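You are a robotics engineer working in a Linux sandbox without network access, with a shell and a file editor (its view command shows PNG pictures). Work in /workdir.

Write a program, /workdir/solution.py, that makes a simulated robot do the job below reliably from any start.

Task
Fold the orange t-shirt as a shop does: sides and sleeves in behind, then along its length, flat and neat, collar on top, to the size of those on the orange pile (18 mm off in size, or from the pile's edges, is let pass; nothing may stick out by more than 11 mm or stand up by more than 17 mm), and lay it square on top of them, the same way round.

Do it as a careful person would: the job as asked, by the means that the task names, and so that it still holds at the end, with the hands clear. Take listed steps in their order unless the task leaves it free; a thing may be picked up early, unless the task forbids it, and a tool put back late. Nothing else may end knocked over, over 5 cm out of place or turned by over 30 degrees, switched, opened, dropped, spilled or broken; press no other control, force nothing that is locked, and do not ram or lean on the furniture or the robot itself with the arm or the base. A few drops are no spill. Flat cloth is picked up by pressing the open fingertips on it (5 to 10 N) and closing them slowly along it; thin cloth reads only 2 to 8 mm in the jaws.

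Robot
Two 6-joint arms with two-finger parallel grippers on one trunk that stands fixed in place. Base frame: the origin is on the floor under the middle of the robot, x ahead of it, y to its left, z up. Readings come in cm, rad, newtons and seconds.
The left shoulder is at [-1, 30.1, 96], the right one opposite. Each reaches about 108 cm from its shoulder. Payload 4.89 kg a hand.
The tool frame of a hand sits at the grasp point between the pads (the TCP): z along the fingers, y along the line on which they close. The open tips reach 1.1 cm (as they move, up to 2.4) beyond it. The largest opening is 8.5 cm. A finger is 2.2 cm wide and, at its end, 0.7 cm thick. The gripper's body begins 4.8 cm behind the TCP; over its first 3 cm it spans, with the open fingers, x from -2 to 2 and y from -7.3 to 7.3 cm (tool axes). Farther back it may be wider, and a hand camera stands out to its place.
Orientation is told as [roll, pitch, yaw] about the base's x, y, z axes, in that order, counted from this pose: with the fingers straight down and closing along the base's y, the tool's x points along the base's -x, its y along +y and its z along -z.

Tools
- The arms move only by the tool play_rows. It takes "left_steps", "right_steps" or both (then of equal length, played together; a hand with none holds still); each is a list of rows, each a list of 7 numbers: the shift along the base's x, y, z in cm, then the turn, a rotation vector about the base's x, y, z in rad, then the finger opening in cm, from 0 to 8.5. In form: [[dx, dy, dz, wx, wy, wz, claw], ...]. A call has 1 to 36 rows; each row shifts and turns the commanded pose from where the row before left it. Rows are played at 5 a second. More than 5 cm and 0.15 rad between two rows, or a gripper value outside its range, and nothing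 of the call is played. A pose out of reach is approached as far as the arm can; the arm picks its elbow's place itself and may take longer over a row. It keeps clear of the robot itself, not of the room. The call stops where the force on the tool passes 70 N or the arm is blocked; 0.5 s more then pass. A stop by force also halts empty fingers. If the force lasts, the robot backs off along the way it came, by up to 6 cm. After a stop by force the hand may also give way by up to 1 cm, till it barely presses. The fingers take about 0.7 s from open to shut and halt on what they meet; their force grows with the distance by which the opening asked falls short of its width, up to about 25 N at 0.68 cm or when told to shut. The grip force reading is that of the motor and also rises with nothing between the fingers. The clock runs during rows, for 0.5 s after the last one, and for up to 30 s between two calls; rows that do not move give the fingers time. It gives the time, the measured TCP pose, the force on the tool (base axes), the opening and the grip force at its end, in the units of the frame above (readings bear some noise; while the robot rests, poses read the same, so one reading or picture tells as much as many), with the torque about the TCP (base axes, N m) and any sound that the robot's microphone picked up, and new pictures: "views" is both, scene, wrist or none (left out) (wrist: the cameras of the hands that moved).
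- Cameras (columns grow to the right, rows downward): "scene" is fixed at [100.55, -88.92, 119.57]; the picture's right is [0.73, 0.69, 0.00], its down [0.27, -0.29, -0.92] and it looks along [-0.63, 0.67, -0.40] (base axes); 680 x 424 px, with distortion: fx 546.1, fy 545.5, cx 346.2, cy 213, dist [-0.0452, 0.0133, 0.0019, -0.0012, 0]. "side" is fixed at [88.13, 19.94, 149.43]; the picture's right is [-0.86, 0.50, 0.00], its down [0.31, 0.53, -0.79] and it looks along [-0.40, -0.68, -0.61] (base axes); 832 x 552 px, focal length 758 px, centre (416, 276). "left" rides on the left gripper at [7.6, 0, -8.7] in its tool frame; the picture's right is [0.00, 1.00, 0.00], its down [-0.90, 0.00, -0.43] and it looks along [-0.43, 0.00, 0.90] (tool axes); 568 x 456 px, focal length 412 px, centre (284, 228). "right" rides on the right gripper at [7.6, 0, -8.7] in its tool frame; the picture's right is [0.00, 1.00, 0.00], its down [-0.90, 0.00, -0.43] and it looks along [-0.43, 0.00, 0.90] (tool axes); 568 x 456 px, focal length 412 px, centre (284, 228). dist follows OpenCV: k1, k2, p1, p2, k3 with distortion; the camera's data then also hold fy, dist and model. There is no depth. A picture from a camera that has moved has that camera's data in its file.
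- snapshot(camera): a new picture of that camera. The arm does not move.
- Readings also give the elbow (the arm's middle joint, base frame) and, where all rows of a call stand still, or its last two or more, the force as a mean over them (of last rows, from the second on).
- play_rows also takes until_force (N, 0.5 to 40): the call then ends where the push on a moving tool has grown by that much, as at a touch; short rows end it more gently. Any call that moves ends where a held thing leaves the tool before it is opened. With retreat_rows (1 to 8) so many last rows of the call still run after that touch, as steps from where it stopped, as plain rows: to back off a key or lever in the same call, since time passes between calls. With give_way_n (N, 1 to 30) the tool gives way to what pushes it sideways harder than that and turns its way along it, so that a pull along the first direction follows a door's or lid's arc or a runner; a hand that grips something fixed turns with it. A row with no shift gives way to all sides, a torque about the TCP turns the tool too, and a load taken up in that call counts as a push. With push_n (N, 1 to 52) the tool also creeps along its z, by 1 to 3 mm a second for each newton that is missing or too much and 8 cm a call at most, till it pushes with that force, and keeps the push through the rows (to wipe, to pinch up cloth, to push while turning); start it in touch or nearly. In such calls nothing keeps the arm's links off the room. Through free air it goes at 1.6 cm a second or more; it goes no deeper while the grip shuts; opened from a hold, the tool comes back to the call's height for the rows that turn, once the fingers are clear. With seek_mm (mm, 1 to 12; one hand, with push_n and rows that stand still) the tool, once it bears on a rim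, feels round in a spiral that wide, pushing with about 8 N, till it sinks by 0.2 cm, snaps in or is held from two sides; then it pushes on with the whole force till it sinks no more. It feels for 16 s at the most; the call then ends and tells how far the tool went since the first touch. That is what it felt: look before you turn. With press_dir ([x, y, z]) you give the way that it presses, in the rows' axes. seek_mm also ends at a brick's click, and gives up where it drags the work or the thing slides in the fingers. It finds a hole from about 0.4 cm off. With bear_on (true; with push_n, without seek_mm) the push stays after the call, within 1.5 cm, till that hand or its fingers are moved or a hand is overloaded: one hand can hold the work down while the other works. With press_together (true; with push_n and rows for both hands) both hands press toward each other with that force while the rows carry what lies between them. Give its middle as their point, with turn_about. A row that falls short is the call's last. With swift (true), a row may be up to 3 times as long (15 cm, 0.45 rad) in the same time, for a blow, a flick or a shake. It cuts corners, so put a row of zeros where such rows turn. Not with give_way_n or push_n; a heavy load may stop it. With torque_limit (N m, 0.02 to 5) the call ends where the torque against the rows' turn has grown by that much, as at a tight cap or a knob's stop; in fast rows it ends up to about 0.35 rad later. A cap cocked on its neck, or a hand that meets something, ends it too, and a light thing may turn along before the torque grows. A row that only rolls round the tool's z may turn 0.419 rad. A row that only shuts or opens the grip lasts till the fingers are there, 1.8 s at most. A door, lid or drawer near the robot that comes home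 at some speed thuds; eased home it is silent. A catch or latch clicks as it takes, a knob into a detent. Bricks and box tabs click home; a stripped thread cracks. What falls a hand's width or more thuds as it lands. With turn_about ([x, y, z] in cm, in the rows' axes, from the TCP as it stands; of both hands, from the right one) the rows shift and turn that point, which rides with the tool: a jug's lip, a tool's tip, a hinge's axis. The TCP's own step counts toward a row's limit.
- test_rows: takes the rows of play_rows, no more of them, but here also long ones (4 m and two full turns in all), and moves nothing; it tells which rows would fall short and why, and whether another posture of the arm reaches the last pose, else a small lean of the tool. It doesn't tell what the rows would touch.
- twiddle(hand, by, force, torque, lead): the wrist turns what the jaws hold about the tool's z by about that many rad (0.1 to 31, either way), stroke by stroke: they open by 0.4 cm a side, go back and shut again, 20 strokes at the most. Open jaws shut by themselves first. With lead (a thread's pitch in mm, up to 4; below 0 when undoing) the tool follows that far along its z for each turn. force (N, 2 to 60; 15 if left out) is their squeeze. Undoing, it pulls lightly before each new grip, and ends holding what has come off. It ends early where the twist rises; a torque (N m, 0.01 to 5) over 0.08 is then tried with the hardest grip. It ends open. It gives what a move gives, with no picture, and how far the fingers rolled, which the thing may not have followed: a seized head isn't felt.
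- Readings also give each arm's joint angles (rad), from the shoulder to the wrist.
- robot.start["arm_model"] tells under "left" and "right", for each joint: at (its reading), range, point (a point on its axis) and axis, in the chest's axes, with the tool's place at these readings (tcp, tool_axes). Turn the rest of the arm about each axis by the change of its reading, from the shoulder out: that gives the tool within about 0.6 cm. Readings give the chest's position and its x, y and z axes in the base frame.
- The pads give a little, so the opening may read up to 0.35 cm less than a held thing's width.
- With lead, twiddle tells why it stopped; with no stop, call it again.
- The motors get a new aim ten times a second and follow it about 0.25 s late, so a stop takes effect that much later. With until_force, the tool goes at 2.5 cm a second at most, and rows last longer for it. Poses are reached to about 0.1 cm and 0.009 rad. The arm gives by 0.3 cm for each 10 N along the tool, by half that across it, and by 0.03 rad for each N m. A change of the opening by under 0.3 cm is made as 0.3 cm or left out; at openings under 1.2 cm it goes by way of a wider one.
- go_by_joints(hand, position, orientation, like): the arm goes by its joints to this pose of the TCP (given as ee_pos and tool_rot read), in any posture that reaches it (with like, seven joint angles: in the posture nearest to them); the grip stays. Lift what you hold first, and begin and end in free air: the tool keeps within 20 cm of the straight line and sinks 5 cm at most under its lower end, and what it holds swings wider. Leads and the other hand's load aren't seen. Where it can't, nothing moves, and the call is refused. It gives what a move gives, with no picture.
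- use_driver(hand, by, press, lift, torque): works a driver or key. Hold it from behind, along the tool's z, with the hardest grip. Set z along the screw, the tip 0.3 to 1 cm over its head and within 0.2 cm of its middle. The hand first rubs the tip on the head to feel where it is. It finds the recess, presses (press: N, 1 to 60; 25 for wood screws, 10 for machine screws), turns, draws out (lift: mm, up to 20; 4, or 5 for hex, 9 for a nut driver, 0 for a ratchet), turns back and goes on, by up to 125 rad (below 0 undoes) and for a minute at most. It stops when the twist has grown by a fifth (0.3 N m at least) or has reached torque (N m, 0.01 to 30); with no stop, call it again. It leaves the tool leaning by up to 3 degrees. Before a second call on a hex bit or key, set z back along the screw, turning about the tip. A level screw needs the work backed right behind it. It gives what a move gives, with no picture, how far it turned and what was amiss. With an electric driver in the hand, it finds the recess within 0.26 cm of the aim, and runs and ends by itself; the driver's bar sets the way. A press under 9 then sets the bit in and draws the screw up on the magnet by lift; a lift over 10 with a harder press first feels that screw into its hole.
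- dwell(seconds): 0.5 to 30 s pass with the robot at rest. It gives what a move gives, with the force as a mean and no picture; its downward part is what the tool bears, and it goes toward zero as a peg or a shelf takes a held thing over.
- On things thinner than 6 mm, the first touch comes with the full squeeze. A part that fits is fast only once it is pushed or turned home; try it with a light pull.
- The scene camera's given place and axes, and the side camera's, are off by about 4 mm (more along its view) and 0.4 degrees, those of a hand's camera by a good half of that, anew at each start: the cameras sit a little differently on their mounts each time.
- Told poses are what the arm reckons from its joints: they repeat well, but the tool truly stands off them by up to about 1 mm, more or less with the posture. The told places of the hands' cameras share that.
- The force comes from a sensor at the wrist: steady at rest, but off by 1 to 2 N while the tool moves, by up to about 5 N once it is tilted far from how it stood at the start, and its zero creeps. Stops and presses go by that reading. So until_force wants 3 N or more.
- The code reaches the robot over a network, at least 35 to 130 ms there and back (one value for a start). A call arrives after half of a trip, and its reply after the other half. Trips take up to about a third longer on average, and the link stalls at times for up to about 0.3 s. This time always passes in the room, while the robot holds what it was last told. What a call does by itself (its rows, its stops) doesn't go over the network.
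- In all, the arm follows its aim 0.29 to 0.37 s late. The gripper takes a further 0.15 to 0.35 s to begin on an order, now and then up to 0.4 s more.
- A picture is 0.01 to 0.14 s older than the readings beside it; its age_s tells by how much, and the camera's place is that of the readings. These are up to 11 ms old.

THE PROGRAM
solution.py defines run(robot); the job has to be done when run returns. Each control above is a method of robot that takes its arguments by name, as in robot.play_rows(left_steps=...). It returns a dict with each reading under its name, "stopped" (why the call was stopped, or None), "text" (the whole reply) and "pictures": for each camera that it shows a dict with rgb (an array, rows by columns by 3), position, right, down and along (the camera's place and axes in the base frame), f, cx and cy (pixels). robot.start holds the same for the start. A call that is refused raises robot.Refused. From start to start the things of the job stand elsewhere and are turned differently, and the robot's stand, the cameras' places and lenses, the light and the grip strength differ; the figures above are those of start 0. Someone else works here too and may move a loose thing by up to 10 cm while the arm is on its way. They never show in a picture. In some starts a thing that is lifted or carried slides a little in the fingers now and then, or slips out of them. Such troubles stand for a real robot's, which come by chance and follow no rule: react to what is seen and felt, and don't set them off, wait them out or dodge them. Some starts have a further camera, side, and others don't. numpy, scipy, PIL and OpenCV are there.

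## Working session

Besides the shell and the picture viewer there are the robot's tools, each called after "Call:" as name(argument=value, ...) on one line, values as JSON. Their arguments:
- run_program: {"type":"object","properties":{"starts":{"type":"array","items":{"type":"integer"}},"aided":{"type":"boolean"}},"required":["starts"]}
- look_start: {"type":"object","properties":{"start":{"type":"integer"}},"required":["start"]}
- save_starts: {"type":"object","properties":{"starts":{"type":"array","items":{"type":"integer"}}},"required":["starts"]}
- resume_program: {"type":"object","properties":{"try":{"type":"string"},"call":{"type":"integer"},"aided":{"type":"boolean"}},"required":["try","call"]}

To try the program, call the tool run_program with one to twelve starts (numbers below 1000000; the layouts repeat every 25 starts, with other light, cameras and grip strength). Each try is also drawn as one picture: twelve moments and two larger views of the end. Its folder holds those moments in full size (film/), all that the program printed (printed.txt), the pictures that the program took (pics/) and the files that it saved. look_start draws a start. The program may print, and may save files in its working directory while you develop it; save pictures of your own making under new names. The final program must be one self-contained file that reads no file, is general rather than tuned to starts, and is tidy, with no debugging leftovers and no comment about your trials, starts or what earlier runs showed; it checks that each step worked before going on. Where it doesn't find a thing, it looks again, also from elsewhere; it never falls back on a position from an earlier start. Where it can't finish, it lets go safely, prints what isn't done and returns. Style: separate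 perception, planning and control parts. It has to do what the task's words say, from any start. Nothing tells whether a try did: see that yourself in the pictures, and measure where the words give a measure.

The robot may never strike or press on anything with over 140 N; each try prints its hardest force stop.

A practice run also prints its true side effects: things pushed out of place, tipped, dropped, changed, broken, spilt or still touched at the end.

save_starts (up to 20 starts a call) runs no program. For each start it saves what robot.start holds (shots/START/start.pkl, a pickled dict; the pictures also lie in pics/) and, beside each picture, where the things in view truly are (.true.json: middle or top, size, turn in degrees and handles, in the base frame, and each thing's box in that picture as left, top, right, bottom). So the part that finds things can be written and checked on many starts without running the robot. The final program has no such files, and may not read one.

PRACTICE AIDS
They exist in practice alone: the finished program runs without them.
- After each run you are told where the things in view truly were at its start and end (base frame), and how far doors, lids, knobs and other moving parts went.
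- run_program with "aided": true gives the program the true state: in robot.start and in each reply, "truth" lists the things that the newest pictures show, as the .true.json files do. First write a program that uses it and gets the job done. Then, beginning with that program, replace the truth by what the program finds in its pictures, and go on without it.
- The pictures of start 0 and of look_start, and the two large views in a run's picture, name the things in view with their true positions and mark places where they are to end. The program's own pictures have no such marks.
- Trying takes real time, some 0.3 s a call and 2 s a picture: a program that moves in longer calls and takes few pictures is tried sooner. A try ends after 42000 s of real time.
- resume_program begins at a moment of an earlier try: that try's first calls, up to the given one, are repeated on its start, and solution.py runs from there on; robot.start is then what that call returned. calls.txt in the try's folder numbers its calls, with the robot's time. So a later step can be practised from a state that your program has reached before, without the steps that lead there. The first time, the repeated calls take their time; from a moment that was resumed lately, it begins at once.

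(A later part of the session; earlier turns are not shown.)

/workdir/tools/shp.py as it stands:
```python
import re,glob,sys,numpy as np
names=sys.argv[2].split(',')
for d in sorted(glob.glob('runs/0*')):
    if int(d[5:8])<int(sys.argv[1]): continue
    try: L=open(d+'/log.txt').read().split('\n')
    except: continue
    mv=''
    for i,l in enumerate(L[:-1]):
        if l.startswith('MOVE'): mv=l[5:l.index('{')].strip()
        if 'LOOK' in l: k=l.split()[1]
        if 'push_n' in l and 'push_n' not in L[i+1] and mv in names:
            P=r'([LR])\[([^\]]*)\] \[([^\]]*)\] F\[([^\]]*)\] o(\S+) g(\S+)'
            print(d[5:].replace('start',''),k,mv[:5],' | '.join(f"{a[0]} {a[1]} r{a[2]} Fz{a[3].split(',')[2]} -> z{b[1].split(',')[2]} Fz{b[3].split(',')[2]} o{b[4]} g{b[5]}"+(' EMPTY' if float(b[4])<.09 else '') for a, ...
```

Call:
run_program(starts=[231,237,225,246,232,234,242,256,262,239,241,249], aided=true)

```text
start 231: the program ran to its end; ended at 677 s after 301 calls; force stops 0; side effects: none; picture: runs/041_start231/film.png
truly, at the start (base frame, cm): orange t-shirt middle [77.6, 9.5, 77.5], its own corners (two of the hem, then the upper outer ends) [[69.8, 7.4, 74.2], [76.5, 11.6, 74.1], [82.3, 0.7, 74.1], [69.5, 14.5, 74.3]], the middle of its top edge [88.0, 7.5, 74.2], 17% lying open; folded orange t-shirt middle [82.5, -29.9, 77.1], turned -84.0 degrees
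truly, at the end (base frame, cm): orange t-shirt middle [82.2, -29.3, 79.2], its own corners (two of the hem, then the upper outer ends) [[93.0, -25.7, 79.4], [93.3, -33.0, 79.3], [84.1, -24.0, 80.0], [84.7, -34.5, 79.9]], the middle of its top edge [94.1, -26.6, 79.1], 28% lying open
The shirt lies folded on the pile.

start 237: the program ran to its end; ended at 933 s after 529 calls; force stops 0; side effects: none; picture: runs/041_start237/film.png
truly, at the start (base frame, cm): orange t-shirt middle [78.1, 22.9, 77.5], its own corners (two of the hem, then the upper outer ends) [[70.5, 20.3, 74.2], [76.9, 24.8, 74.1], [83.3, 14.3, 74.1], [69.8, 27.4, 74.3]], the middle of its top edge [88.7, 21.5, 74.2], 17% lying open; folded orange t-shirt middle [80.7, -10.3, 77.1], turned -65.0 degrees; folded orange t-shirt middle [81.5, -9.5, 75.0], turned -67.0 degrees
truly, at the end (base frame, cm): orange t-shirt middle [74.2, 29.5, 74.5], its own corners (two of the hem, then the upper outer ends) [[91.5, 10.1, 75.4], [75.9, 3.3, 74.2], [47.3, 29.9, 74.4], [66.9, 40.2, 74.9]], the middle of its top edge [67.4, 50.0, 74.2], 74% lying open
Attempt 1 fell short: the shirt would not lie flat.
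Attempt 2 fell short: the left side is uneven.
The job is not done as asked: the left side is uneven.

start 225: the program ran to its end; ended at 833 s after 368 calls; force stops 0; side effects: none; picture: runs/041_start225/film.png
truly, at the start (base frame, cm): orange t-shirt middle [75.2, -42.0, 77.5], its own corners (two of the hem, then the upper outer ends) [[67.1, -41.8, 74.2], [74.6, -39.8, 74.1], [77.1, -51.8, 74.1], [68.9, -34.9, 74.3]], the middle of its top edge [84.6, -47.0, 74.2], 17% lying open
truly, at the end (base frame, cm): orange t-shirt middle [73.9, -79.2, 79.2], its own corners (two of the hem, then the upper outer ends) [[84.1, -73.6, 79.4], [84.5, -81.3, 79.1], [75.0, -74.0, 79.1], [76.6, -84.7, 79.5]], the middle of its top edge [84.8, -76.2, 79.8], 27% lying open
Attempt 1 fell short: the left side is uneven.
The shirt lies folded on the pile.

start 246: the program ran to its end; ended at 997 s after 433 calls; force stops 0; side effects: none; picture: runs/041_start246/film.png
truly, at the start (base frame, cm): orange t-shirt middle [64.3, -7.8, 77.5], its own corners (two of the hem, then the upper outer ends) [[56.5, -6.0, 74.2], [64.3, -5.5, 74.1], [64.2, -17.9, 74.1], [59.7, 0.4, 74.3]], the middle of its top edge [72.5, -14.6, 74.2], 17% lying open; folded orange t-shirt middle [65.3, -46.0, 77.1], turned -98.0 degrees; folded orange t-shirt middle [66.3, -46.4, 75.0], turned -100.0 degrees
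truly, at the end (base frame, cm): orange t-shirt middle [65.3, -45.6, 79.2], its own corners (two of the hem, then the upper outer ends) [[76.8, -44.0, 79.6], [75.3, -55.0, 79.3], [68.2, -41.8, 79.1], [67.7, -52.2, 80.1]], the middle of its top edge [76.8, -45.7, 78.8], 28% lying open
Attempt 1 fell short: it sticks out.
The shirt lies folded on the pile.

start 232: the program ran to its end; ended at 1248 s after 582 calls; force stops 1, the hardest at 70 N; side effects: none; picture: runs/041_start232/film.png
truly, at the start (base frame, cm): orange t-shirt middle [52.0, 10.2, 77.5], its own corners (two of the hem, then the upper outer ends) [[44.8, 13.8, 74.2], [52.5, 12.4, 74.1], [49.6, 0.5, 74.1], [49.4, 19.3, 74.3]], the middle of its top edge [58.4, 1.7, 74.2], 18% lying open; folded orange t-shirt middle [50.9, -16.0, 77.1], turned -117.0 degrees; folded orange t-shirt middle [51.9, -15.5, 75.0], turned -120.0 degrees
truly, at the end (base frame, cm): orange t-shirt middle [51.3, -15.5, 79.2], its own corners (two of the hem, then the upper outer ends) [[62.4, -18.8, 78.6], [58.7, -27.0, 78.8], [53.2, -11.2, 79.0], [53.1, -21.9, 79.3]], the middle of its top edge [60.9, -22.5, 78.6], 29% lying open; folded orange t-shirt middle [50.9, -15.9, 77.1], turned -117.0 degrees; folded orange t-shirt middle [51.9, -15.5, 75.0], turned -120.0 degrees
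Attempt 1 fell short: the shirt would not lie flat.
Attempt 2 fell short: it sticks out.
Attempt 3 fell short: it sticks out.
The job is not done as asked: it sticks out.

start 234: the program ran to its end; ended at 976 s after 426 calls; force stops 0; side effects: none; picture: runs/041_start234/film.png
truly, at the start (base frame, cm): orange t-shirt middle [61.1, 13.1, 77.5], its own corners (two of the hem, then the upper outer ends) [[53.0, 13.4, 74.2], [60.6, 15.3, 74.1], [62.9, 3.2, 74.1], [54.9, 20.2, 74.3]], the middle of its top edge [70.4, 8.0, 74.2], 17% lying open; folded orange t-shirt middle [65.1, -18.1, 77.1], turned -109.0 degrees; folded orange t-shirt middle [66.1, -18.0, 75.0], turned -111.0 degrees
truly, at the end (base frame, cm): orange t-shirt middle [60.2, 30.5, 74.6], its own corners (two of the hem, then the upper outer ends) [[83.1, 18.4, 76.8], [71.4, 11.1, 75.1], [36.2, 23.2, 74.7], [49.7, 34.7, 74.7]], the middle of its top edge [49.2, 47.9, 74.2], 66% lying open
Attempt 1 fell short: it sticks out.
Attempt 2 fell short: the left side is uneven.
Attempt 3 fell short: the left side is uneven.
The job is not done as asked: the left side is uneven.

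start 242: the program ran to its end; ended at 1067 s after 456 calls; force stops 0; side effects: none; picture: runs/041_start242/film.png
truly, at the start (base frame, cm): orange t-shirt middle [61.2, -3.1, 77.5], its own corners (two of the hem, then the upper outer ends) [[53.2, -1.7, 74.2], [61.0, -0.8, 74.1], [61.6, -13.1, 74.1], [56.1, 4.9, 74.3]], the middle of its top edge [69.8, -9.4, 74.2], 17% lying open; folded orange t-shirt middle [64.8, -41.2, 77.1], turned -113.0 degrees; folded orange t-shirt middle [65.8, -40.8, 75.0], turned -115.0 degrees
truly, at the end (base frame, cm): orange t-shirt middle [62.9, 3.5, 75.3], its own corners (two of the hem, then the upper outer ends) [[71.5, -0.3, 74.2], [62.4, -7.2, 76.4], [69.2, 6.3, 76.5], [60.9, 0.3, 74.7]], the middle of its top edge [65.0, -6.2, 76.3], 25% lying open
Attempt 1 fell short: the shoulders miss the hem.
Attempt 2 fell short: the right side is uneven.
Attempt 3 fell short: the shoulders miss the hem.
The job is not done as asked: the shoulders miss the hem.

start 256: the program ran to its end; ended at 605 s after 278 calls; force stops 0; side effects: none; picture: runs/041_start256/film.png
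truly, at the start (base frame, cm): orange t-shirt middle [77.6, 9.5, 77.5], its own corners (two of the hem, then the upper outer ends) [[69.8, 7.4, 74.2], [76.5, 11.6, 74.1], [82.3, 0.7, 74.1], [69.5, 14.5, 74.3]], the middle of its top edge [88.0, 7.5, 74.2], 17% lying open; folded orange t-shirt middle [82.5, -29.9, 77.1], turned -84.0 degrees; folded orange t-shirt middle [83.8, -29.0, 75.0], turned -87.0 degrees
truly, at the end (base frame, cm): orange t-shirt middle [80.6, -31.0, 79.2], its own corners (two of the hem, then the upper outer ends) [[92.3, -23.0, 78.6], [94.4, -37.6, 79.3], [78.2, -29.7, 79.1], [80.6, -32.7, 79.1]], the middle of its top edge [92.6, -29.9, 79.7], 29% lying open
Attempt 1 fell short: the hem is crooked.
The shirt lies folded on the pile.

start 262: the program ran to its end; ended at 1040 s after 488 calls; force stops 0; side effects: none; picture: runs/041_start262/film.png
truly, at the start (base frame, cm): orange t-shirt middle [78.1, 22.9, 77.5], its own corners (two of the hem, then the upper outer ends) [[70.5, 20.3, 74.2], [76.9, 24.8, 74.1], [83.3, 14.3, 74.1], [69.8, 27.4, 74.3]], the middle of its top edge [88.7, 21.5, 74.2], 17% lying open; folded orange t-shirt middle [80.7, -10.3, 77.1], turned -65.0 degrees; folded orange t-shirt middle [81.5, -9.5, 75.0], turned -67.0 degrees
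truly, at the end (base frame, cm): orange t-shirt middle [76.8, 35.8, 74.4], its own corners (two of the hem, then the upper outer ends) [[59.6, 59.9, 74.5], [47.9, 28.1, 74.7], [81.4, 12.6, 74.7], [91.4, 48.8, 74.1]], the middle of its top edge [97.7, 29.5, 74.2], 92% lying open
Attempt 1 fell short: the shirt would not lie flat.
Attempt 2 fell short: the shirt would not lie flat.
The job is not done as asked: the shirt would not lie flat.

start 239: the program ran to its end; ended at 1117 s after 480 calls; force stops 0; side effects: none; picture: runs/041_start239/film.png
truly, at the start (base frame, cm): orange t-shirt middle [58.5, -2.4, 77.5], its own corners (two of the hem, then the upper outer ends) [[50.4, -2.7, 74.2], [57.8, -0.2, 74.1], [61.1, -12.1, 74.1], [51.7, 4.3, 74.3]], the middle of its top edge [68.2, -6.7, 74.2], 17% lying open; folded orange t-shirt middle [52.0, -32.1, 77.1], turned -61.0 degrees; folded orange t-shirt middle [52.6, -31.3, 75.0], turned -64.0 degrees
truly, at the end (base frame, cm): orange t-shirt middle [55.3, 19.7, 74.6], its own corners (two of the hem, then the upper outer ends) [[70.7, 5.5, 74.2], [60.5, -4.5, 76.5], [50.4, 32.0, 75.0], [70.4, 41.2, 74.2]], the middle of its top edge [43.2, 37.0, 74.2], 71% lying open; folded orange t-shirt middle [52.0, -32.1, 77.1], turned -61.0 degrees; folded orange t-shirt middle [52.6, -31.3, 75.0], turned -64.0 degrees
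Attempt 1 fell short: it sticks out.
Attempt 2 fell short: the left side is uneven.
Attempt 3 fell short: the right side is uneven.
The job is not done as asked: the right side is uneven.

start 241: the program ran to its end; ended at 690 s after 293 calls; force stops 0; side effects: none; picture: runs/041_start241/film.png
truly, at the start (base frame, cm): orange t-shirt middle [70.0, 2.9, 77.5], its own corners (two of the hem, then the upper outer ends) [[62.4, 0.1, 74.2], [68.7, 4.8, 74.1], [75.5, -5.5, 74.1], [61.5, 7.1, 74.3]], the middle of its top edge [80.6, 1.8, 74.2], 17% lying open; folded orange t-shirt middle [55.4, -34.8, 77.1], turned -109.0 degrees; folded orange t-shirt middle [56.4, -34.6, 75.0], turned -112.0 degrees
truly, at the end (base frame, cm): orange t-shirt middle [54.6, -34.3, 79.2], its own corners (two of the hem, then the upper outer ends) [[67.8, -33.8, 79.1], [64.3, -41.7, 78.9], [59.4, -30.5, 79.5], [50.8, -37.5, 78.7]], the middle of its top edge [66.5, -35.7, 79.1], 28% lying open; folded orange t-shirt middle [55.4, -34.8, 77.1], turned -109.0 degrees
Attempt 1 fell short: the right fold is crooked.
The shirt lies folded on the pile.

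start 249: the program ran to its end; ended at 647 s after 288 calls; force stops 0; side effects: none; picture: runs/041_start249/film.png
truly, at the start (base frame, cm): orange t-shirt middle [52.2, 9.2, 77.5], its own corners (two of the hem, then the upper outer ends) [[44.9, 12.6, 74.2], [52.6, 11.5, 74.1], [50.0, -0.6, 74.1], [49.3, 18.2, 74.3]], the middle of its top edge [58.8, 0.9, 74.2], 17% lying open; folded orange t-shirt middle [46.7, -22.4, 77.1], turned -98.0 degrees; folded orange t-shirt middle [47.6, -22.8, 75.0], turned -100.0 degrees
truly, at the end (base frame, cm): orange t-shirt middle [46.2, -21.8, 79.2], its own corners (two of the hem, then the upper outer ends) [[56.1, -18.6, 78.8], [56.4, -30.3, 79.1], [47.4, -20.3, 79.7], [48.0, -26.0, 79.2]], the middle of its top edge [57.8, -22.1, 78.5], 29% lying open; folded orange t-shirt middle [46.7, -22.4, 77.1], turned -98.0 degrees; folded orange t-shirt middle [47.6, -22.8, 75.0], turned -100.0 degrees
The shirt lies folded on the pile.
```

```bash
cd /workdir; cat tools/seq.sh; sh tools/seq.sh runs/041_start* | cut -c1-900; python3 tools/crs.py 41; python3 tools/shp.py 41 "length fold,drawing"
```

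```text
#!/bin/sh
for r in "$@"; do echo "== $r"; grep -E "^MOVE|LOOK|PUTDOWN|DEMAND" $r/log.txt | awk '/^MOVE/{printf "%s ", $2} /LOOK/{ if ($6=="flat") printf "(%s f%s c%s %s %s) ", $2,$7,$9,substr($11,1,1),$12; else if ($3!="string") printf "(%s) ",$2} /PUTDOWN/{printf "!PUT[%s] ", $3} END{print ""}'; done
== runs/041_start225
(1) string ends (3 f0.715 c0.924 T ) hem (4 f0.914 c0.949 T FLAT) crease (5) !PUT[] (6) side (7 f0.937 c0.943 F FLAT) cuffs (8 f0.772 c0.938 N ) hem (9 f0.848 c0.907 F ) string ends (11 f0.742 c0.932 N ) side (12 f0.775 c0.93 N ) cuffs (13 f0.82 c0.949 F ) hem (14 f0.922 c0.927 T FLAT) crease (15) side (16) length (17) (18) stack !PUT[] 
== runs/041_start231
(1) string string ends (4 f0.776 c0.943 N ) cuffs (5 f0.78 c0.957 N ) hem (6 f0.936 c0.938 F FLAT) cuffs (7 f0.791 c0.944 N ) hem (8 f0.899 c0.92 F ) side (9 f0.802 c0.887 T ) string ends (11 f0.7 c0.867 T ) side (12 f0.918 c0.935 F FLAT) cuffs (13 f0.753 c0.927 N ) hem (14 f0.92 c0.94 T FLAT) crease (15) side (16) length (17) stack !PUT[] 
== runs/041_start232
(1) string ends !PUT[shirt] (3 f0.51 c0.726 N ) string ends (5 f0.699 c0.926 N ) hem (6 f0.76 c0.853 N ) side (7 f0.717 c0.892 T ) cuffs (8 f0.772 c0.929 T ) cuffs (9 f0.766 c0.937 N ) hem (10 f0.859 c0.931 F ) hem (11 f0.826 c0.887 T ) string ends (13 f0.758 c0.933 N ) cuffs (14 f0.764 c0.935 N ) hem (15 f0.875 c0.934 T FLAT) !PUT[] (16 f0.875 c0.932 T FLAT) crease (17) side (18) length !PUT[pinch] (19) length (20) stack !PUT[] unstack (22) string ends (24 f0.612 c0.845 N ) hem (25 f0.778 c0.847 T ) side (26 f0.919 c0.951 T ) cuffs (27 f0.79 c0.934 T ) hem (28 f0.884 c0.91 T FLAT) crease (29) side (30) length (31) stack !PUT[] 
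== runs/041_start234
(1) string ends (3 f0.641 c0.824 N ) hem (4 f0.856 c0.934 F ) hem (5 f0.862 c0.938 T FLAT) crease (6) side (7) length (8) stack !PUT[] unstack (10) string ends (12 f0.648 c0.862 N ) side (13 f0.912 c0.932 F FLAT) side !PUT[pinch] (14 f0.909 c0.927 F FLAT) cuffs (15 f0.786 c0.941 N ) hem (16 f0.906 c0.923 F FLAT) hem (17 f0.885 c0.918 T FLAT) crease (18) !PUT[] (19) side (20 f0.923 c0.927 F FLAT) hem (21 f0.9 c0.933 T FLAT) hem (22 f0.861 c0.907 T ) side (23 f0.815 c0.877 F ) cuffs (24 f0.846 c0.909 F ) hem (25 f0.887 c0.93 T FLAT) crease (26) !PUT[] 
== runs/041_start237
(1) string ends (3 f0.747 c0.943 T ) side (4 f0.896 c0.93 T ) cuffs (5 f0.755 c0.937 N ) hem !PUT[pinch] (6 f0.74 c0.925 N ) hem !PUT[pinch] (7 f0.729 c0.935 N ) string ends (9 f0.696 c0.925 N ) cuffs (10 f0.749 c0.938 N ) hem (11 f0.89 c0.929 F FLAT) hem (12 f0.931 c0.956 T FLAT) hem (13 f0.934 c0.951 T FLAT) hem !PUT[place] (14 f0.933 c0.95 T FLAT) hem !PUT[in] (15 f0.934 c0.951 T FLAT) !PUT[] (16 f0.936 c0.953 T FLAT) hem (17 f0.914 c0.928 T FLAT) hem !PUT[in] (18 f0.914 c0.93 T FLAT) hem !PUT[place] (19 f0.915 c0.931 T FLAT) string ends (21 f0.585 c0.732 N ) string ends (23 f0.702 c0.942 N ) cuffs (24 f0.756 c0.935 N ) hem (25 f0.8 c0.883 T ) hem (26 f0.914 c0.941 T FLAT) crease (27) !PUT[] 
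== runs/041_start239
(1) string string ends (4 f0.743 c0.924 N ) hem (5 f0.901 c0.921 F FLAT) hem (6 f0.885 c0.927 T FLAT) crease (7) side (8) length (9) stack !PUT[] unstack (11) string ends (13 f0.653 c0.894 N ) hem (14 f0.787 c0.902 N ) side (15 f0.844 c0.905 N ) hem (16 f0.856 c0.91 N FLAT) hem (17 f0.838 c0.899 T ) side (18 f0.782 c0.866 F ) cuffs (19 f0.783 c0.932 N ) hem !PUT[pinch] (20 f0.772 c0.94 N ) hem (21 f0.87 c0.925 T FLAT) crease (22) !PUT[] (23) hem (24 f0.827 c0.918 T ) side (25 f0.93 c0.934 F FLAT) cuffs (26 f0.79 c0.939 N ) hem (27 f0.913 c0.938 T FLAT) crease (28) !PUT[] 
== runs/041_start241
(1) string ends (3 f0.653 c0.836 T ) hem (4 f0.767 c0.914 N ) side (5 f0.931 c0.936 F FLAT) side (6 f0.934 c0.946 T FLAT) crease (7) !PUT[] (8) side (9 f0.917 c0.917 F FLAT) cuffs (10 f0.772 c0.923 N ) hem (11 f0.89 c0.921 F ) hem (12 f0.835 c0.911 T ) cuffs (13 f0.817 c0.914 T ) hem (14 f0.895 c0.915 T FLAT) crease (15) side (16) length (17) stack !PUT[] 
== runs/041_start242
(1) string ends (3 f0.706 c0.872 N ) hem (4 f0.877 c0.944 F FLAT) hem !PUT[shirt] (5 f0.438 c0.558 N ) string ends (7 f0.675 c0.898 N ) cuffs (8 f0.759 c0.93 N ) hem (9 f0.901 c0.918 F FLAT) hem (10 f0.935 c0.951 T FLAT) crease (11) side (12) drawing (13) length (14) !PUT[] (15) string string ends (18 f0.772 c0.933 T ) cuffs (19 f0.765 c0.943 N ) hem (20 f0.917 c0.935 F FLAT) hem (21 f0.842 c0.891 T ) side (22 f0.911 c0.921 F FLAT) hem (23 f0.949 c0.955 T FLAT) crease (24) !PUT[] (25) side (26 f0.899 c0.932 F ) cuffs (27 f0.796 c0.941 N ) hem (28 f0.914 c0.937 F FLAT) hem (29 f0.882 c0.915 T FLAT) crease (30) side (31) length (32) !PUT[] 
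== runs/041_start246
(1) string string ends (4 f0.729 c0.935 N ) side (5 f0.879 c0.918 T ) cuffs (6 f0.793 c0.951 T ) hem (7 f0.898 c0.921 T FLAT) crease (8) side (9) length (10) stack !PUT[] unstack (12) string string ends (15 f0.733 c0.91 N ) side (16 f0.786 c0.937 N ) cuffs (17 f0.793 c0.964 N ) hem (18 f0.9 c0.925 F FLAT) hem (19 f0.915 c0.946 T FLAT) crease (20) side (21) length (22) stack !PUT[] 
== runs/041_start249
(1) string string ends (4 f0.714 c0.902 N ) hem (5 f0.729 c0.879 N ) cuffs (6 f0.598 c0.767 T ) string ends (8 f0.635 c0.867 N ) hem (9 f0.734 c0.871 N ) side (10 f0.734 c0.83 T ) cuffs (11 f0.726 c0.953 N ) hem (12 f0.945 c0.947 T FLAT) crease (13) side (14) length (15) stack !PUT[] 
== runs/041_start256
(1) string ends (3 f0.598 c0.742 N ) string ends (5 f0.626 c0.806 N ) hem (6 f0.857 c0.911 T ) hem (7 f0.913 c0.949 T FLAT) crease (8) !PUT[] (9) side (10 f0.936 c0.938 T FLAT) crease (11) side (12) length (13) stack !PUT[] 
== runs/041_start262
(1) string string ends (4 f0.731 c0.91 N ) hem (5 f0.793 c0.881 T ) hem (6 f0.917 c0.927 T FLAT) hem !PUT[place] (7 f0.919 c0.928 T FLAT) hem !PUT[place] (8 f0.919 c0.928 T FLAT) string ends (10 f0.745 c0.943 N ) cuffs (11 f0.757 c0.929 N ) hem (12 f0.918 c0.919 F FLAT) hem (13 f0.931 c0.946 T FLAT) hem (14 f0.893 c0.913 T FLAT) hem (15 f0.924 c0.927 T FLAT) !PUT[] (16 f0.922 c0.926 T FLAT) hem (17 f0.906 c0.918 T FLAT) hem (18 f0.902 c0.912 T FLAT) hem (19 f0.9 c0.908 T FLAT) hem (20 f0.898 c0.907 T FLAT) hem (21 f0.893 c0.902 T FLAT) hem (22 f0.889 c0.898 T FLAT) hem (23 f0.907 c0.92 T FLAT) hem !PUT[in] (24 f0.907 c0.919 T FLAT) hem (25 f0.911 c0.923 T FLAT) hem (26 f0.889 c0.901 T FLAT) hem (27 f0.9 c0.912 T FLAT) hem (28 f0.887 c0.899 T FLAT) hem (29 f0.888 c0.9 T FLAT) hem (30 f0.914 c0.926 T FLAT) !PUT[]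 
041_225 4 L z76.4 tilt0.01 Fz8.8>6.6 o0.23>0.23 g39.8 | R z76.6 tilt0.14 Fz5.8>4.4 o0.47>0.31 g4.9  2.05 left side is uneven
041_239 6 R z76.4 tilt0.00 Fz4.9>4.3 o0.24>0.24 g42.9 | L z76.5 tilt0.00 Fz6.3>3.9 o0.48>0.44 g8.4  0.95 left side is uneven
041_256 7 R z76.4 tilt0.00 Fz5.0>3.5 o0.29>0.29 g17.6 | L z76.6 tilt0.00 Fz5.0>3.3 o0.48>0.31 g4.2  1.01 hem is crooked
041_232 28 R z76.6 tilt0.00 Fz7.2>4.3 o0.32>0.32 g27.3 | L z76.5 tilt0.00 Fz5.2>3.6 o0.53>0.48 g3.9  0.61 
041_225 14 L z76.5 tilt0.00 Fz4.9>4.3 o0.36>0.36 g7.1 | R z76.6 tilt0.11 Fz4.6>4.2 o0.47>0.47 g6.8  0.77 
041_241 6 L z76.6 tilt0.00 Fz5.5>4.7 o0.36>0.33 g43.8 | R z76.5 tilt0.00 Fz5.0>4.5 o0.43>0.4 g7.6  1.33 right fold is crooked
041_232 16 R z76.7 tilt0.15 Fz5.4>5.8 o0.39>0.39 g8.3 | L z76.5 tilt0.00 Fz4.6>3.2 o0.39>0.39 g6.5  0.65 
041_234 17 R z76.4 tilt0.00 Fz5.2>3.0 o0.4>0.4 g8.6 | L z76.5 tilt0.00 Fz5.0>3.6 o0.43>0.43 g10.3  1.13 left side is uneven
041_234 25 R z76.5 tilt0.00 Fz5.0>3.8 o0.4>0.36 g9.7 | L z76.5 tilt0.00 Fz4.6>3.3 o0.43>0.4 g8.1  2.7 left side is uneven
041_256 10 R z76.5 tilt0.01 Fz5.5>3.1 o0.41>0.36 g5.6 | L z76.5 tilt0.00 Fz7.0>4.6 o0.41>0.41 g6.1  0.53 
041_241 14 R z76.6 tilt0.00 Fz3.2>3.4 o0.43>0.4 g12.2 | L z76.5 tilt0.00 Fz6.4>5.1 o0.56>0.33 g7.1  0.89 
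041_246 7 R z76.5 tilt0.00 Fz5.9>3.7 o0.43>0.41 g7.4 | L z76.5 tilt0.00 Fz7.3>4.1 o0.52>0.49 g4.0  0.82 
041_239 21 R z76.5 tilt0.00 Fz4.7>3.0 o0.44>0.4 g6.1 | L z76.5 tilt0.00 Fz5.7>3.6 o0.48>0.44 g5.9  1.04 left side is uneven
041_242 29 R z76.7 tilt0.00 Fz5.9>5.1 o0.45>0.4 g21.2 | L z76.5 tilt0.00 Fz5.4>5.8 o0.45>0.4 g4.8  0.87 
041_239 27 R z76.6 tilt0.00 Fz4.8>3.6 o0.52>0.48 g9.8 | L z76.5 tilt0.00 Fz6.0>4.6 o0.32>0.28 g42.4  1.05 right side is uneven
041_246 19 R z76.5 tilt0.00 Fz4.5>3.0 o0.52>0.43 g4.6 | L z76.5 tilt0.00 Fz7.7>6.2 o0.41>0.35 g22.7  0.64 
041_249 12 R z76.6 tilt0.00 Fz5.2>4.4 o0.52>0.32 g3.5 | L z76.5 tilt0.00 Fz5.3>3.4 o0.52>0.48 g5.0  0.63 
041_237 26 R z76.7 tilt0.35 Fz4.6>2.3 o0.53>0.32 g4.0 | L z76.5 tilt0.00 Fz7.7>4.9 o0.44>0.41 g7.1  1.04 left side is uneven
041_242 10 R z76.5 tilt0.00 Fz4.7>5.3 o0.53>0.45 g3.6 | L z76.5 tilt0.00 Fz6.2>6.3 o0.47>0.45 g4.0  0.82 
041_242 23 R z76.6 tilt0.00 Fz5.0>4.7 o0.53>0.4 g5.4 | L z76.5 tilt0.01 Fz6.1>5.4 o0.35>0.35 g20.8  1.09 right side is uneven
041_231 14 R z76.5 tilt0.01 Fz5.6>4.4 o0.56>0.32 g3.0 | L z76.5 tilt0.05 Fz6.1>4.7 o0.44>0.4 g5.5  0.56 
041_234 5 R z76.4 tilt0.00 Fz6.8>6.1 o0.58>0.32 g5.3 | L z76.6 tilt0.00 Fz7.2>4.3 o0.32>0.32 g37.6  0.74 
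041_225 16 lengt L 51.8,-38.2,76.5 r0.06,-0.2,-0.18 Fz5.0 -> z76.8 Fz4.1 o0.29 g39.7 | R 67.8,-40.6,76.5 r0.05,0.18,-0.16 Fz9.3 -> z76.7 Fz5.9 o0.44 g40.2
041_231 16 lengt L 65.8,40.8,76.5 r-0.06,0.19,0.17 Fz8.9 -> z76.7 Fz8.1 o0.64 g8.1 | R 49.7,37.9,76.6 r-0.05,-0.19,0.18 Fz5.4 -> z76.8 Fz4.9 o0.36 g29.5
041_232 18 lengt L 55.0,53.6,76.6 r-0.04,0.17,0.61 Fz6.9 -> z76.8 Fz7.5 o0.37 g27.7 | R 40.3,45.2,76.6 r-0.06,-0.18,0.62 Fz7.6 -> z76.8 Fz5.5 o0.0 g22.7 EMPTY
041_232 19 lengt L 55.4,54.0,76.5 r-0.03,0.16,0.6 Fz6.6 -> z76.7 Fz5.6 o0.39 g28.0 | R 39.6,46.3,76.6 r-0.06,-0.21,0.61 Fz6.4 -> z76.9 Fz4.9 o0.23 g27.7
041_232 30 lengt L 51.2,55.3,76.6 r-0.05,0.18,0.69 Fz4.7 -> z76.8 Fz4.2 o1.47 g0.9 | R 37.7,45.0,76.6 r-0.06,-0.18,0.7 Fz7.7 -> z76.8 Fz6.4 o1.24 g1.3
041_234 7 lengt L 55.4,52.9,76.5 r0.05,-0.17,-2.45 Fz6.7 -> z76.8 Fz5.6 o0.32 g38.2 | R 41.7,42.4,76.4 r-0.07,-0.18,0.71 Fz6.2 -> z76.6 Fz5.0 o0.29 g38.0
041_239 8 lengt L 56.1,45.5,76.6 r0.07,-0.18,-2.52 Fz4.6 -> z76.8 Fz3.1 o0.4 g34.9 | R 43.2,34.3,76.4 r-0.04,-0.18,0.64 Fz6.4 -> z76.6 Fz5.5 o0.56 g12.0
041_241 16 lengt L 54.3,39.0,76.6 r0.07,-0.2,-2.76 Fz8.3 -> z76.8 Fz7.8 o0.23 g40.6 | R 40.1,32.3,76.6 r-0.05,-0.2,0.39 Fz5.4 -> z76.8 Fz5.3 o0.33 g44.4
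041_242 12 drawi L 67.7,46.0,76.5 r-0.06,0.17,0.42 Fz4.4 -> z76.7 Fz3.1 o0.25 g21.4 | R 52.9,38.6,76.5 r-0.04,-0.19,0.43 Fz5.2 -> z76.7 Fz4.4 o0.2 g20.6
041_242 13 lengt L 63.2,56.7,76.5 r-0.06,0.18,0.45 Fz5.5 -> z76.8 Fz4.9 o0.35 g21.0 | R 47.9,48.5,76.7 r-0.01,-0.52,0.46 Fz4.2 -> z76.9 Fz3.3 o0.33 g20.3
041_242 31 lengt L 58.1,35.8,76.6 r0.04,-0.18,-2.73 Fz5.8 -> z76.8 Fz4.8 o0.33 g20.4 | R 41.9,30.8,76.5 r-0.07,-0.18,0.42 Fz8.0 -> z76.8 Fz6.5 o0.4 g21.4
041_246 9 lengt L 61.7,45.8,76.5 r0.06,-0.19,-2.62 Fz6.8 -> z76.8 Fz7.5 o0.49 g15.0 | R 47.5,37.9,76.5 r-0.06,-0.19,0.53 Fz6.6 -> z76.6 Fz5.5 o0.41 g22.9
041_246 21 lengt L 61.1,46.0,76.6 r0.07,-0.19,-2.62 Fz3.6 -> z76.8 Fz3.5 o0.41 g22.3 | R 47.6,36.4,76.6 r-0.04,-0.19,0.52 Fz4.6 -> z76.8 Fz3.7 o0.41 g23.0
041_249 14 lengt L 51.4,51.0,76.5 r-0.07,0.16,0.62 Fz3.8 -> z76.8 Fz2.7 o0.43 g28.0 | R 38.1,39.9,76.6 r-0.04,-0.17,0.62 Fz6.7 -> z76.8 Fz6.3 o0.36 g27.4
041_256 12 lengt L 58.8,40.3,76.7 r0.06,-0.19,-2.19 Fz5.0 -> z76.9 Fz2.6 o0.19 g40.1 | R 49.1,26.6,76.5 r-0.05,-0.18,0.96 Fz7.3 -> z76.6 Fz4.5 o0.24 g39.7
```

```bash
cd /workdir && for r in runs/041_start*; do echo == $r; grep -h "RELIEF\|TRUE corners\|DEMAND.*sticks\|DEMAND.*size" $r/log.txt | cut -c1-250; done; cat tools/sel.py
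```

```text
== runs/041_start225
  DEMAND 0 {'the size is wrong': 0.72, 'the shoulders miss the hem': 0.0, 'a side is crooked': 0.53, "the front isn't on top": 0.16}
  DEMAND 0 {'the size is wrong': 0.63, 'the shoulders miss the hem': -0.0, 'a side is crooked': 0.56, "the front isn't on top": 0.16}
  RELIEF 1 top 80.32 peaks [([-8.0, 9.0], 81.8), ([-7.0, -10.0], 81.6), ([6.0, 10.0], 81.6), ([-7.0, 3.0], 81.1), ([-5.0, -2.0], 81.1), ([6.0, 3.0], 81.0)] known 347 true top 82.2
  RELIEF 2 top 80.22 peaks [([8.0, -9.0], 80.9)] known 363 true top 81.1
  TRUE corners in pile frame [[11.8, -10.3], [-8.4, -11.9], [-9.6, 9.4], [8.8, 11.7]] neck [ 0.3 10.7] 79.8 top 81.1
  DEMAND 0 {'it sticks out': 0.87, 'it leaves the pile bare': 0.0, 'it stands up': 0.67, "the front isn't on top": 0.18}
  TRUE corners in pile frame [[12.2, -10.4], [-8.0, -12.5], [-9.7, 8.7], [8.6, 11.6]] neck [ 0.3 10.5] 79.8 top 81.3
  TRUE corners in pile frame [[10.7, -11.7], [-9.4, -12.6], [-9.8, 8.7], [8.8, 10.4]] neck [0.3 9.8] 79.8 top 81.3
  RELIEF 3 top 80.12 peaks [([8.0, -9.0], 81.0), ([9.0, -3.0], 80.9)] known 363 true top 81.3
  RELIEF 4 top 80.12 peaks [([-4.0, -3.0], 80.8)] known 367 true top 81.0
  TRUE corners in pile frame [[10.6, -12.0], [-9.6, -12.3], [-9.6, 9.1], [10.9, 8.6]] neck [ 0.5 10. ] 79.8 top 81.0
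  DEMAND 0 {'it sticks out': 0.78, 'it leaves the pile bare': 0.0, 'it stands up': 0.67, "the front isn't on top": 0.19}
== runs/041_start231
  DEMAND 0 {'the size is wrong': 0.77, 'the shoulders miss the hem': -0.68, 'a side is crooked': 0.52, "the front isn't on top": 0.18}
  RELIEF 1 top 80.22 peaks [([7.0, 11.0], 81.6), ([-7.0, -9.0], 81.3), ([-4.0, 2.0], 80.9), ([5.0, 2.0], 80.9)] known 364 true top 82.2
  RELIEF 2 top 80.22 peaks [([-4.0, 2.0], 80.9)] known 366 true top 81.1
  TRUE corners in pile frame [[11.9, -10.2], [-8.9, -10.8], [-10.1, 10.2], [11.2, 11.0]] neck [ 2.3 12. ] 79.1 top 81.1
  DEMAND 0 {'it sticks out': 0.92, 'it leaves the pile bare': 0.0, 'it stands up': 0.67, "the front isn't on top": 0.16}
== runs/041_start232
  DEMAND 0 {'the size is wrong': 0.39, 'the shoulders miss the hem': 0.59, 'a side is crooked': 0.32, "the front isn't on top": 0.21}
  RELIEF 1 top 80.18 peaks [([8.0, 5.0], 81.6), ([-7.0, -10.0], 81.5), ([-8.0, -5.0], 81.2), ([4.0, 6.0], 80.9), ([9.0, 9.0], 80.9)] known 396 true top 81.9
  RELIEF 2 top 80.08 peaks [([9.0, -8.0], 80.9)] known 406 true top 81.1
  RELIEF 3 top 79.98 peaks [([-7.0, -10.0], 80.7)] known 409 true top 81.0
  TRUE corners in pile frame [[-8.6, -12.5], [-11.5, 10.1], [10.9, 10.3], [12.7, -10.5]] neck [-1.7 10.6] 78.8 top 81.0
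  DEMAND 0 {'it sticks out': 1.51, 'it leaves the pile bare': 0.0, 'it stands up': 0.67, "the front isn't on top": 0.2}
  RELIEF 4 top 79.98 peaks [([4.0, -4.0], 80.7)] known 408 true top 81.0
  DEMAND 0 {'the size is wrong': 0.09, 'the shoulders miss the hem': 0.04, 'a side is crooked': 0.26, "the front isn't on top": 0.2}
  RELIEF 5 top 79.98 peaks [([-7.0, -8.0], 81.2), ([8.0, 10.0], 81.1), ([-7.0, 3.0], 80.8), ([9.0, -3.0], 80.8), ([-7.0, -4.0], 80.7), ([3.0, 11.0], 80.7), ([9.0, -9.0], 80.7)] known 373 true top 81.5
  RELIEF 6 top 80.08 peaks [([-7.0, -6.0], 80.8), ([4.0, 1.0], 80.8)] known 381 true top 81.0
  TRUE corners in pile frame [[-8.8, -11.5], [-10.3, 11.4], [10.1, 11.9], [12.1, -9.7]] neck [-1.2 11.8] 78.6 top 81.0
  DEMAND 0 {'it sticks out': 1.15, 'it leaves the pile bare': 0.04, 'it stands up': 0.67, "the front isn't on top": 0.18}
== runs/041_start234
  DEMAND 0 {'the size is wrong': 0.14, 'the shoulders miss the hem': 0.21, 'a side is crooked': 0.82, "the front isn't on top": 0.18}
  RELIEF 1 top 80.4 peaks [([-6.0, -11.0], 82.1), ([9.0, 9.0], 81.7), ([-7.0, -5.0], 81.4)] known 375 true top 82.3
  RELIEF 2 top 80.0 peaks [([4.0, -1.0], 80.7)] known 396 true top 80.8
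  TRUE corners in pile frame [[-7.4, -12.7], [-11.1, 9.6], [11.2, 10.7], [12.9, -10.3]] neck [-2.4 10.1] 79.6 top 80.8
  DEMAND 0 {'it sticks out': 1.84, 'it leaves the pile bare': 0.76, 'it stands up': 0.67, "the front isn't on top": 0.2}
  RELIEF 3 top 80.0 peaks [([-7.0, -11.0], 80.8), ([4.0, -2.0], 80.7)] known 400 true top 80.8
== runs/041_start237
== runs/041_start239
  DEMAND 0 {'the size is wrong': 0.65, 'the shoulders miss the hem': 0.94, 'a side is crooked': 0.87, "the front isn't on top": 0.14}
  RELIEF 1 top 80.24 peaks [([-7.0, 8.0], 81.6), ([3.0, -2.0], 81.2), ([-8.0, -2.0], 81.1), ([5.0, 2.0], 81.0), ([-9.0, -9.0], 80.9)] known 374 true top 82.4
  RELIEF 2 top 79.94 peaks [([-9.0, -9.0], 80.9), ([-9.0, -5.0], 80.8), ([9.0, -10.0], 80.8), ([9.0, 1.0], 80.8), ([-8.0, 0.0], 80.6), ([-0.0, -5.0], 80.6), ([4.0, -12.0], 80.6), ([8.0, -4.0], 80.6)] known 379 true top 81.3
  RELIEF 3 top 79.84 peaks [([-8.0, 1.0], 80.7), ([3.0, -2.0], 80.7), ([9.0, -4.0], 80.5)] known 387 true top 81.3
  RELIEF 4 top 79.74 peaks [([-9.0, -5.0], 80.4), ([-8.0, 3.0], 80.4), ([-0.0, -5.0], 80.4), ([3.0, -2.0], 80.4), ([9.0, -7.0], 80.4)] known 382 true top 81.2
  TRUE corners in pile frame [[9.2, -13.6], [-11.8, -10.5], [-9.5, 9.8], [10.7, 10.5]] neck [ 3.4 10.2] 78.5 top 81.2
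  DEMAND 0 {'it sticks out': 1.4, 'it leaves the pile bare': 0.65, 'it stands up': 0.67, "the front isn't on top": 0.18}
  RELIEF 5 top 79.84 peaks [([3.0, -2.0], 80.5), ([9.0, -4.0], 80.5)] known 381 true top 81.2
== runs/041_start241
  DEMAND 0 {'the size is wrong': 0.44, 'the shoulders miss the hem': 0.18, 'a side is crooked': 0.28, "the front isn't on top": 0.2}
  RELIEF 1 top 80.46 peaks [([7.0, -10.0], 81.7), ([-7.0, 10.0], 81.4), ([-8.0, -9.0], 81.2), ([8.0, -5.0], 81.2)] known 376 true top 81.8
  RELIEF 2 top 80.26 peaks [] known 385 true top 81.0
  TRUE corners in pile frame [[-10.1, -10.8], [-10.5, 10.5], [10.9, 10.6], [10.2, -12.5]] neck [ 3.1 10.9] 79.1 top 81.0
  DEMAND 0 {'it sticks out': 0.61, 'it leaves the pile bare': 0.0, 'it stands up': 0.57, "the front isn't on top": 0.19}
== runs/041_start242
  DEMAND 0 {'the size is wrong': 0.84, 'the shoulders miss the hem': 1.1, 'a side is crooked': 0.47, "the front isn't on top": 0.17}
  DEMAND 0 {'the size is wrong': 0.65, 'the shoulders miss the hem': 1.11, 'a side is crooked': 0.82, "the front isn't on top": 0.26}
== runs/041_start246
  DEMAND 0 {'the size is wrong': 0.48, 'the shoulders miss the hem': 0.32, 'a side is crooked': 0.09, "the front isn't on top": 0.18}
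  RELIEF 1 top 80.46 peaks [([-4.0, 9.0], 81.7), ([3.0, 2.0], 81.4)] known 361 true top 82.1
  RELIEF 2 top 80.26 peaks [] known 367 true top 81.1
  TRUE corners in pile frame [[-11.3, -10.6], [-10.6, 10.6], [10.4, 11.2], [9.8, -11.4]] neck [ 1.1 11.8] 78.6 top 81.1
  DEMAND 0 {'it sticks out': 1.01, 'it leaves the pile bare': 0.0, 'it stands up': 0.57, "the front isn't on top": 0.18}
  RELIEF 3 top 80.06 peaks [([-7.0, 3.0], 80.8)] known 371 true top 81.1
  DEMAND 0 {'the size is wrong': 0.06, 'the shoulders miss the hem': 0.44, 'a side is crooked': 0.48, "the front isn't on top": 0.16}
  RELIEF 4 top 80.26 peaks [([9.0, 10.0], 81.7), ([3.0, 2.0], 81.4), ([-7.0, 9.0], 81.3), ([-7.0, -9.0], 81.1), ([-5.0, 1.0], 81.1), ([3.0, -3.0], 81.0), ([5.0, -11.0], 81.0)] known 356 true top 82.1
  RELIEF 5 top 80.16 peaks [([3.0, -0.0], 81.0), ([4.0, -11.0], 80.9), ([9.0, -8.0], 80.9)] known 367 true top 81.1
  RELIEF 6 top 80.26 peaks [([9.0, -9.0], 81.1)] known 366 true top 81.0
  RELIEF 7 top 80.26 peaks [] known 368 true top 81.0
  TRUE corners in pile frame [[-9.2, -11.0], [-10.3, 10.3], [9.8, 11.8], [10.7, -10.8]] neck [ 1.8 11.4] 78.8 top 81.0
  DEMAND 0 {'it sticks out': 0.49, 'it leaves the pile bare': 0.03, 'it stands up': 0.57, "the front isn't on top": 0.15}
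== runs/041_start249
  DEMAND 0 {'the size is wrong': 0.45, 'the shoulders miss the hem': 0.09, 'a side is crooked': 0.4, "the front isn't on top": 0.16}
  RELIEF 1 top 80.58 peaks [([9.0, 10.0], 82.2), ([-6.0, 10.0], 81.7), ([-9.0, -9.0], 81.6), ([-5.0, -9.0], 81.4), ([9.0, -9.0], 81.4), ([5.0, 8.0], 81.3)] known 384 true top 82.4
  RELIEF 2 top 80.48 peaks [([-3.0, 2.0], 81.2)] known 398 true top 81.1
  RELIEF 3 top 80.38 peaks [([-6.0, 9.0], 81.1), ([10.0, -4.0], 81.1)] known 397 true top 81.0
  TRUE corners in pile frame [[-11.3, -9.5], [-9.8, 10.4], [10.9, 11.1], [10.8, -11.1]] neck [ 1.7 11.4] 78.5 top 81.0
  DEMAND 0 {'it sticks out': 0.73, 'it leaves the pile bare': 0.0, 'it stands up': 0.67, "the front isn't on top": 0.15}
== runs/041_start256
  DEMAND 0 {'the size is wrong': 0.4, 'the shoulders miss the hem': 0.64, 'a side is crooked': 0.31, "the front isn't on top": 0.2}
  RELIEF 1 top 80.72 peaks [([-9.0, -8.0], 82.8), ([4.0, 8.0], 82.7), ([8.0, -9.0], 82.6), ([-9.0, -3.0], 82.1), ([9.0, -4.0], 82.0), ([6.0, 2.0], 81.7), ([-7.0, 10.0], 81.6), ([8.0, 7.0], 81.6), ([-8.0, 1.0], 81.4)] known 366 true top 83.0
  RELIEF 2 top 80.52 peaks [([8.0, -10.0], 81.6), ([-9.0, -6.0], 81.4), ([6.0, 2.0], 81.3)] known 391 true top 81.4
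  RELIEF 3 top 80.42 peaks [([8.0, -8.0], 81.3), ([-9.0, -6.0], 81.2)] known 395 true top 81.1
  RELIEF 4 top 80.42 peaks [([-9.0, -4.0], 81.1), ([7.0, -11.0], 81.1)] known 396 true top 80.9
  TRUE corners in pile frame [[9.2, -12.2], [-11.7, -11.3], [-9.7, 11.2], [8.1, 10.9]] neck [-0.8 10.4] 79.7 top 80.9
  DEMAND 0 {'it sticks out': 0.99, 'it leaves the pile bare': 0.33, 'it stands up': 0.76, "the front isn't on top": 0.25}
== runs/041_start262
import sys; sys.path.insert(0,'tools')
from vz import *
# usage: sel.py cols height files...  : crops round the shirt
cols,h=int(sys.argv[1]),int(sys.argv[2]); ims=[]
for f in sys.argv[3:]:
    im=cv2.imread(f)[...,::-1]
    if im.shape[:2]==(448,832):
        r_,g_=im[...,0].astype(int),im[...,1].astype(int); m=(r_-g_>0.25*(r_+g_))&(r_>40)
        n,lab,st,ce=cv2.connectedComponentsWithStats(m.astype(np.uint8))
        ok=[i for i in range(1,n) if st[i,4]>2500]
        i=min(ok,key=lambda i:ce[i,0]); c=int(np.clip(st[i,0]+st[i,2]/2-130,0,832-260)); r=int(np.clip(st[i,1]+st[i,3]/2-130,0,448-260))
        im=cv2.resize(im[r:r+260,c:c+260],None,fx=2,fy=2,interpolation=cv2.INTER_CUBIC)
    ims.append(label(im,f.split('/')[1][:3]+' '+f.split('/')[1][9:]+' '+os.path.basename(f)[3:-4]))
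save('view/m.jpg',tile(ims,cols,h))
```

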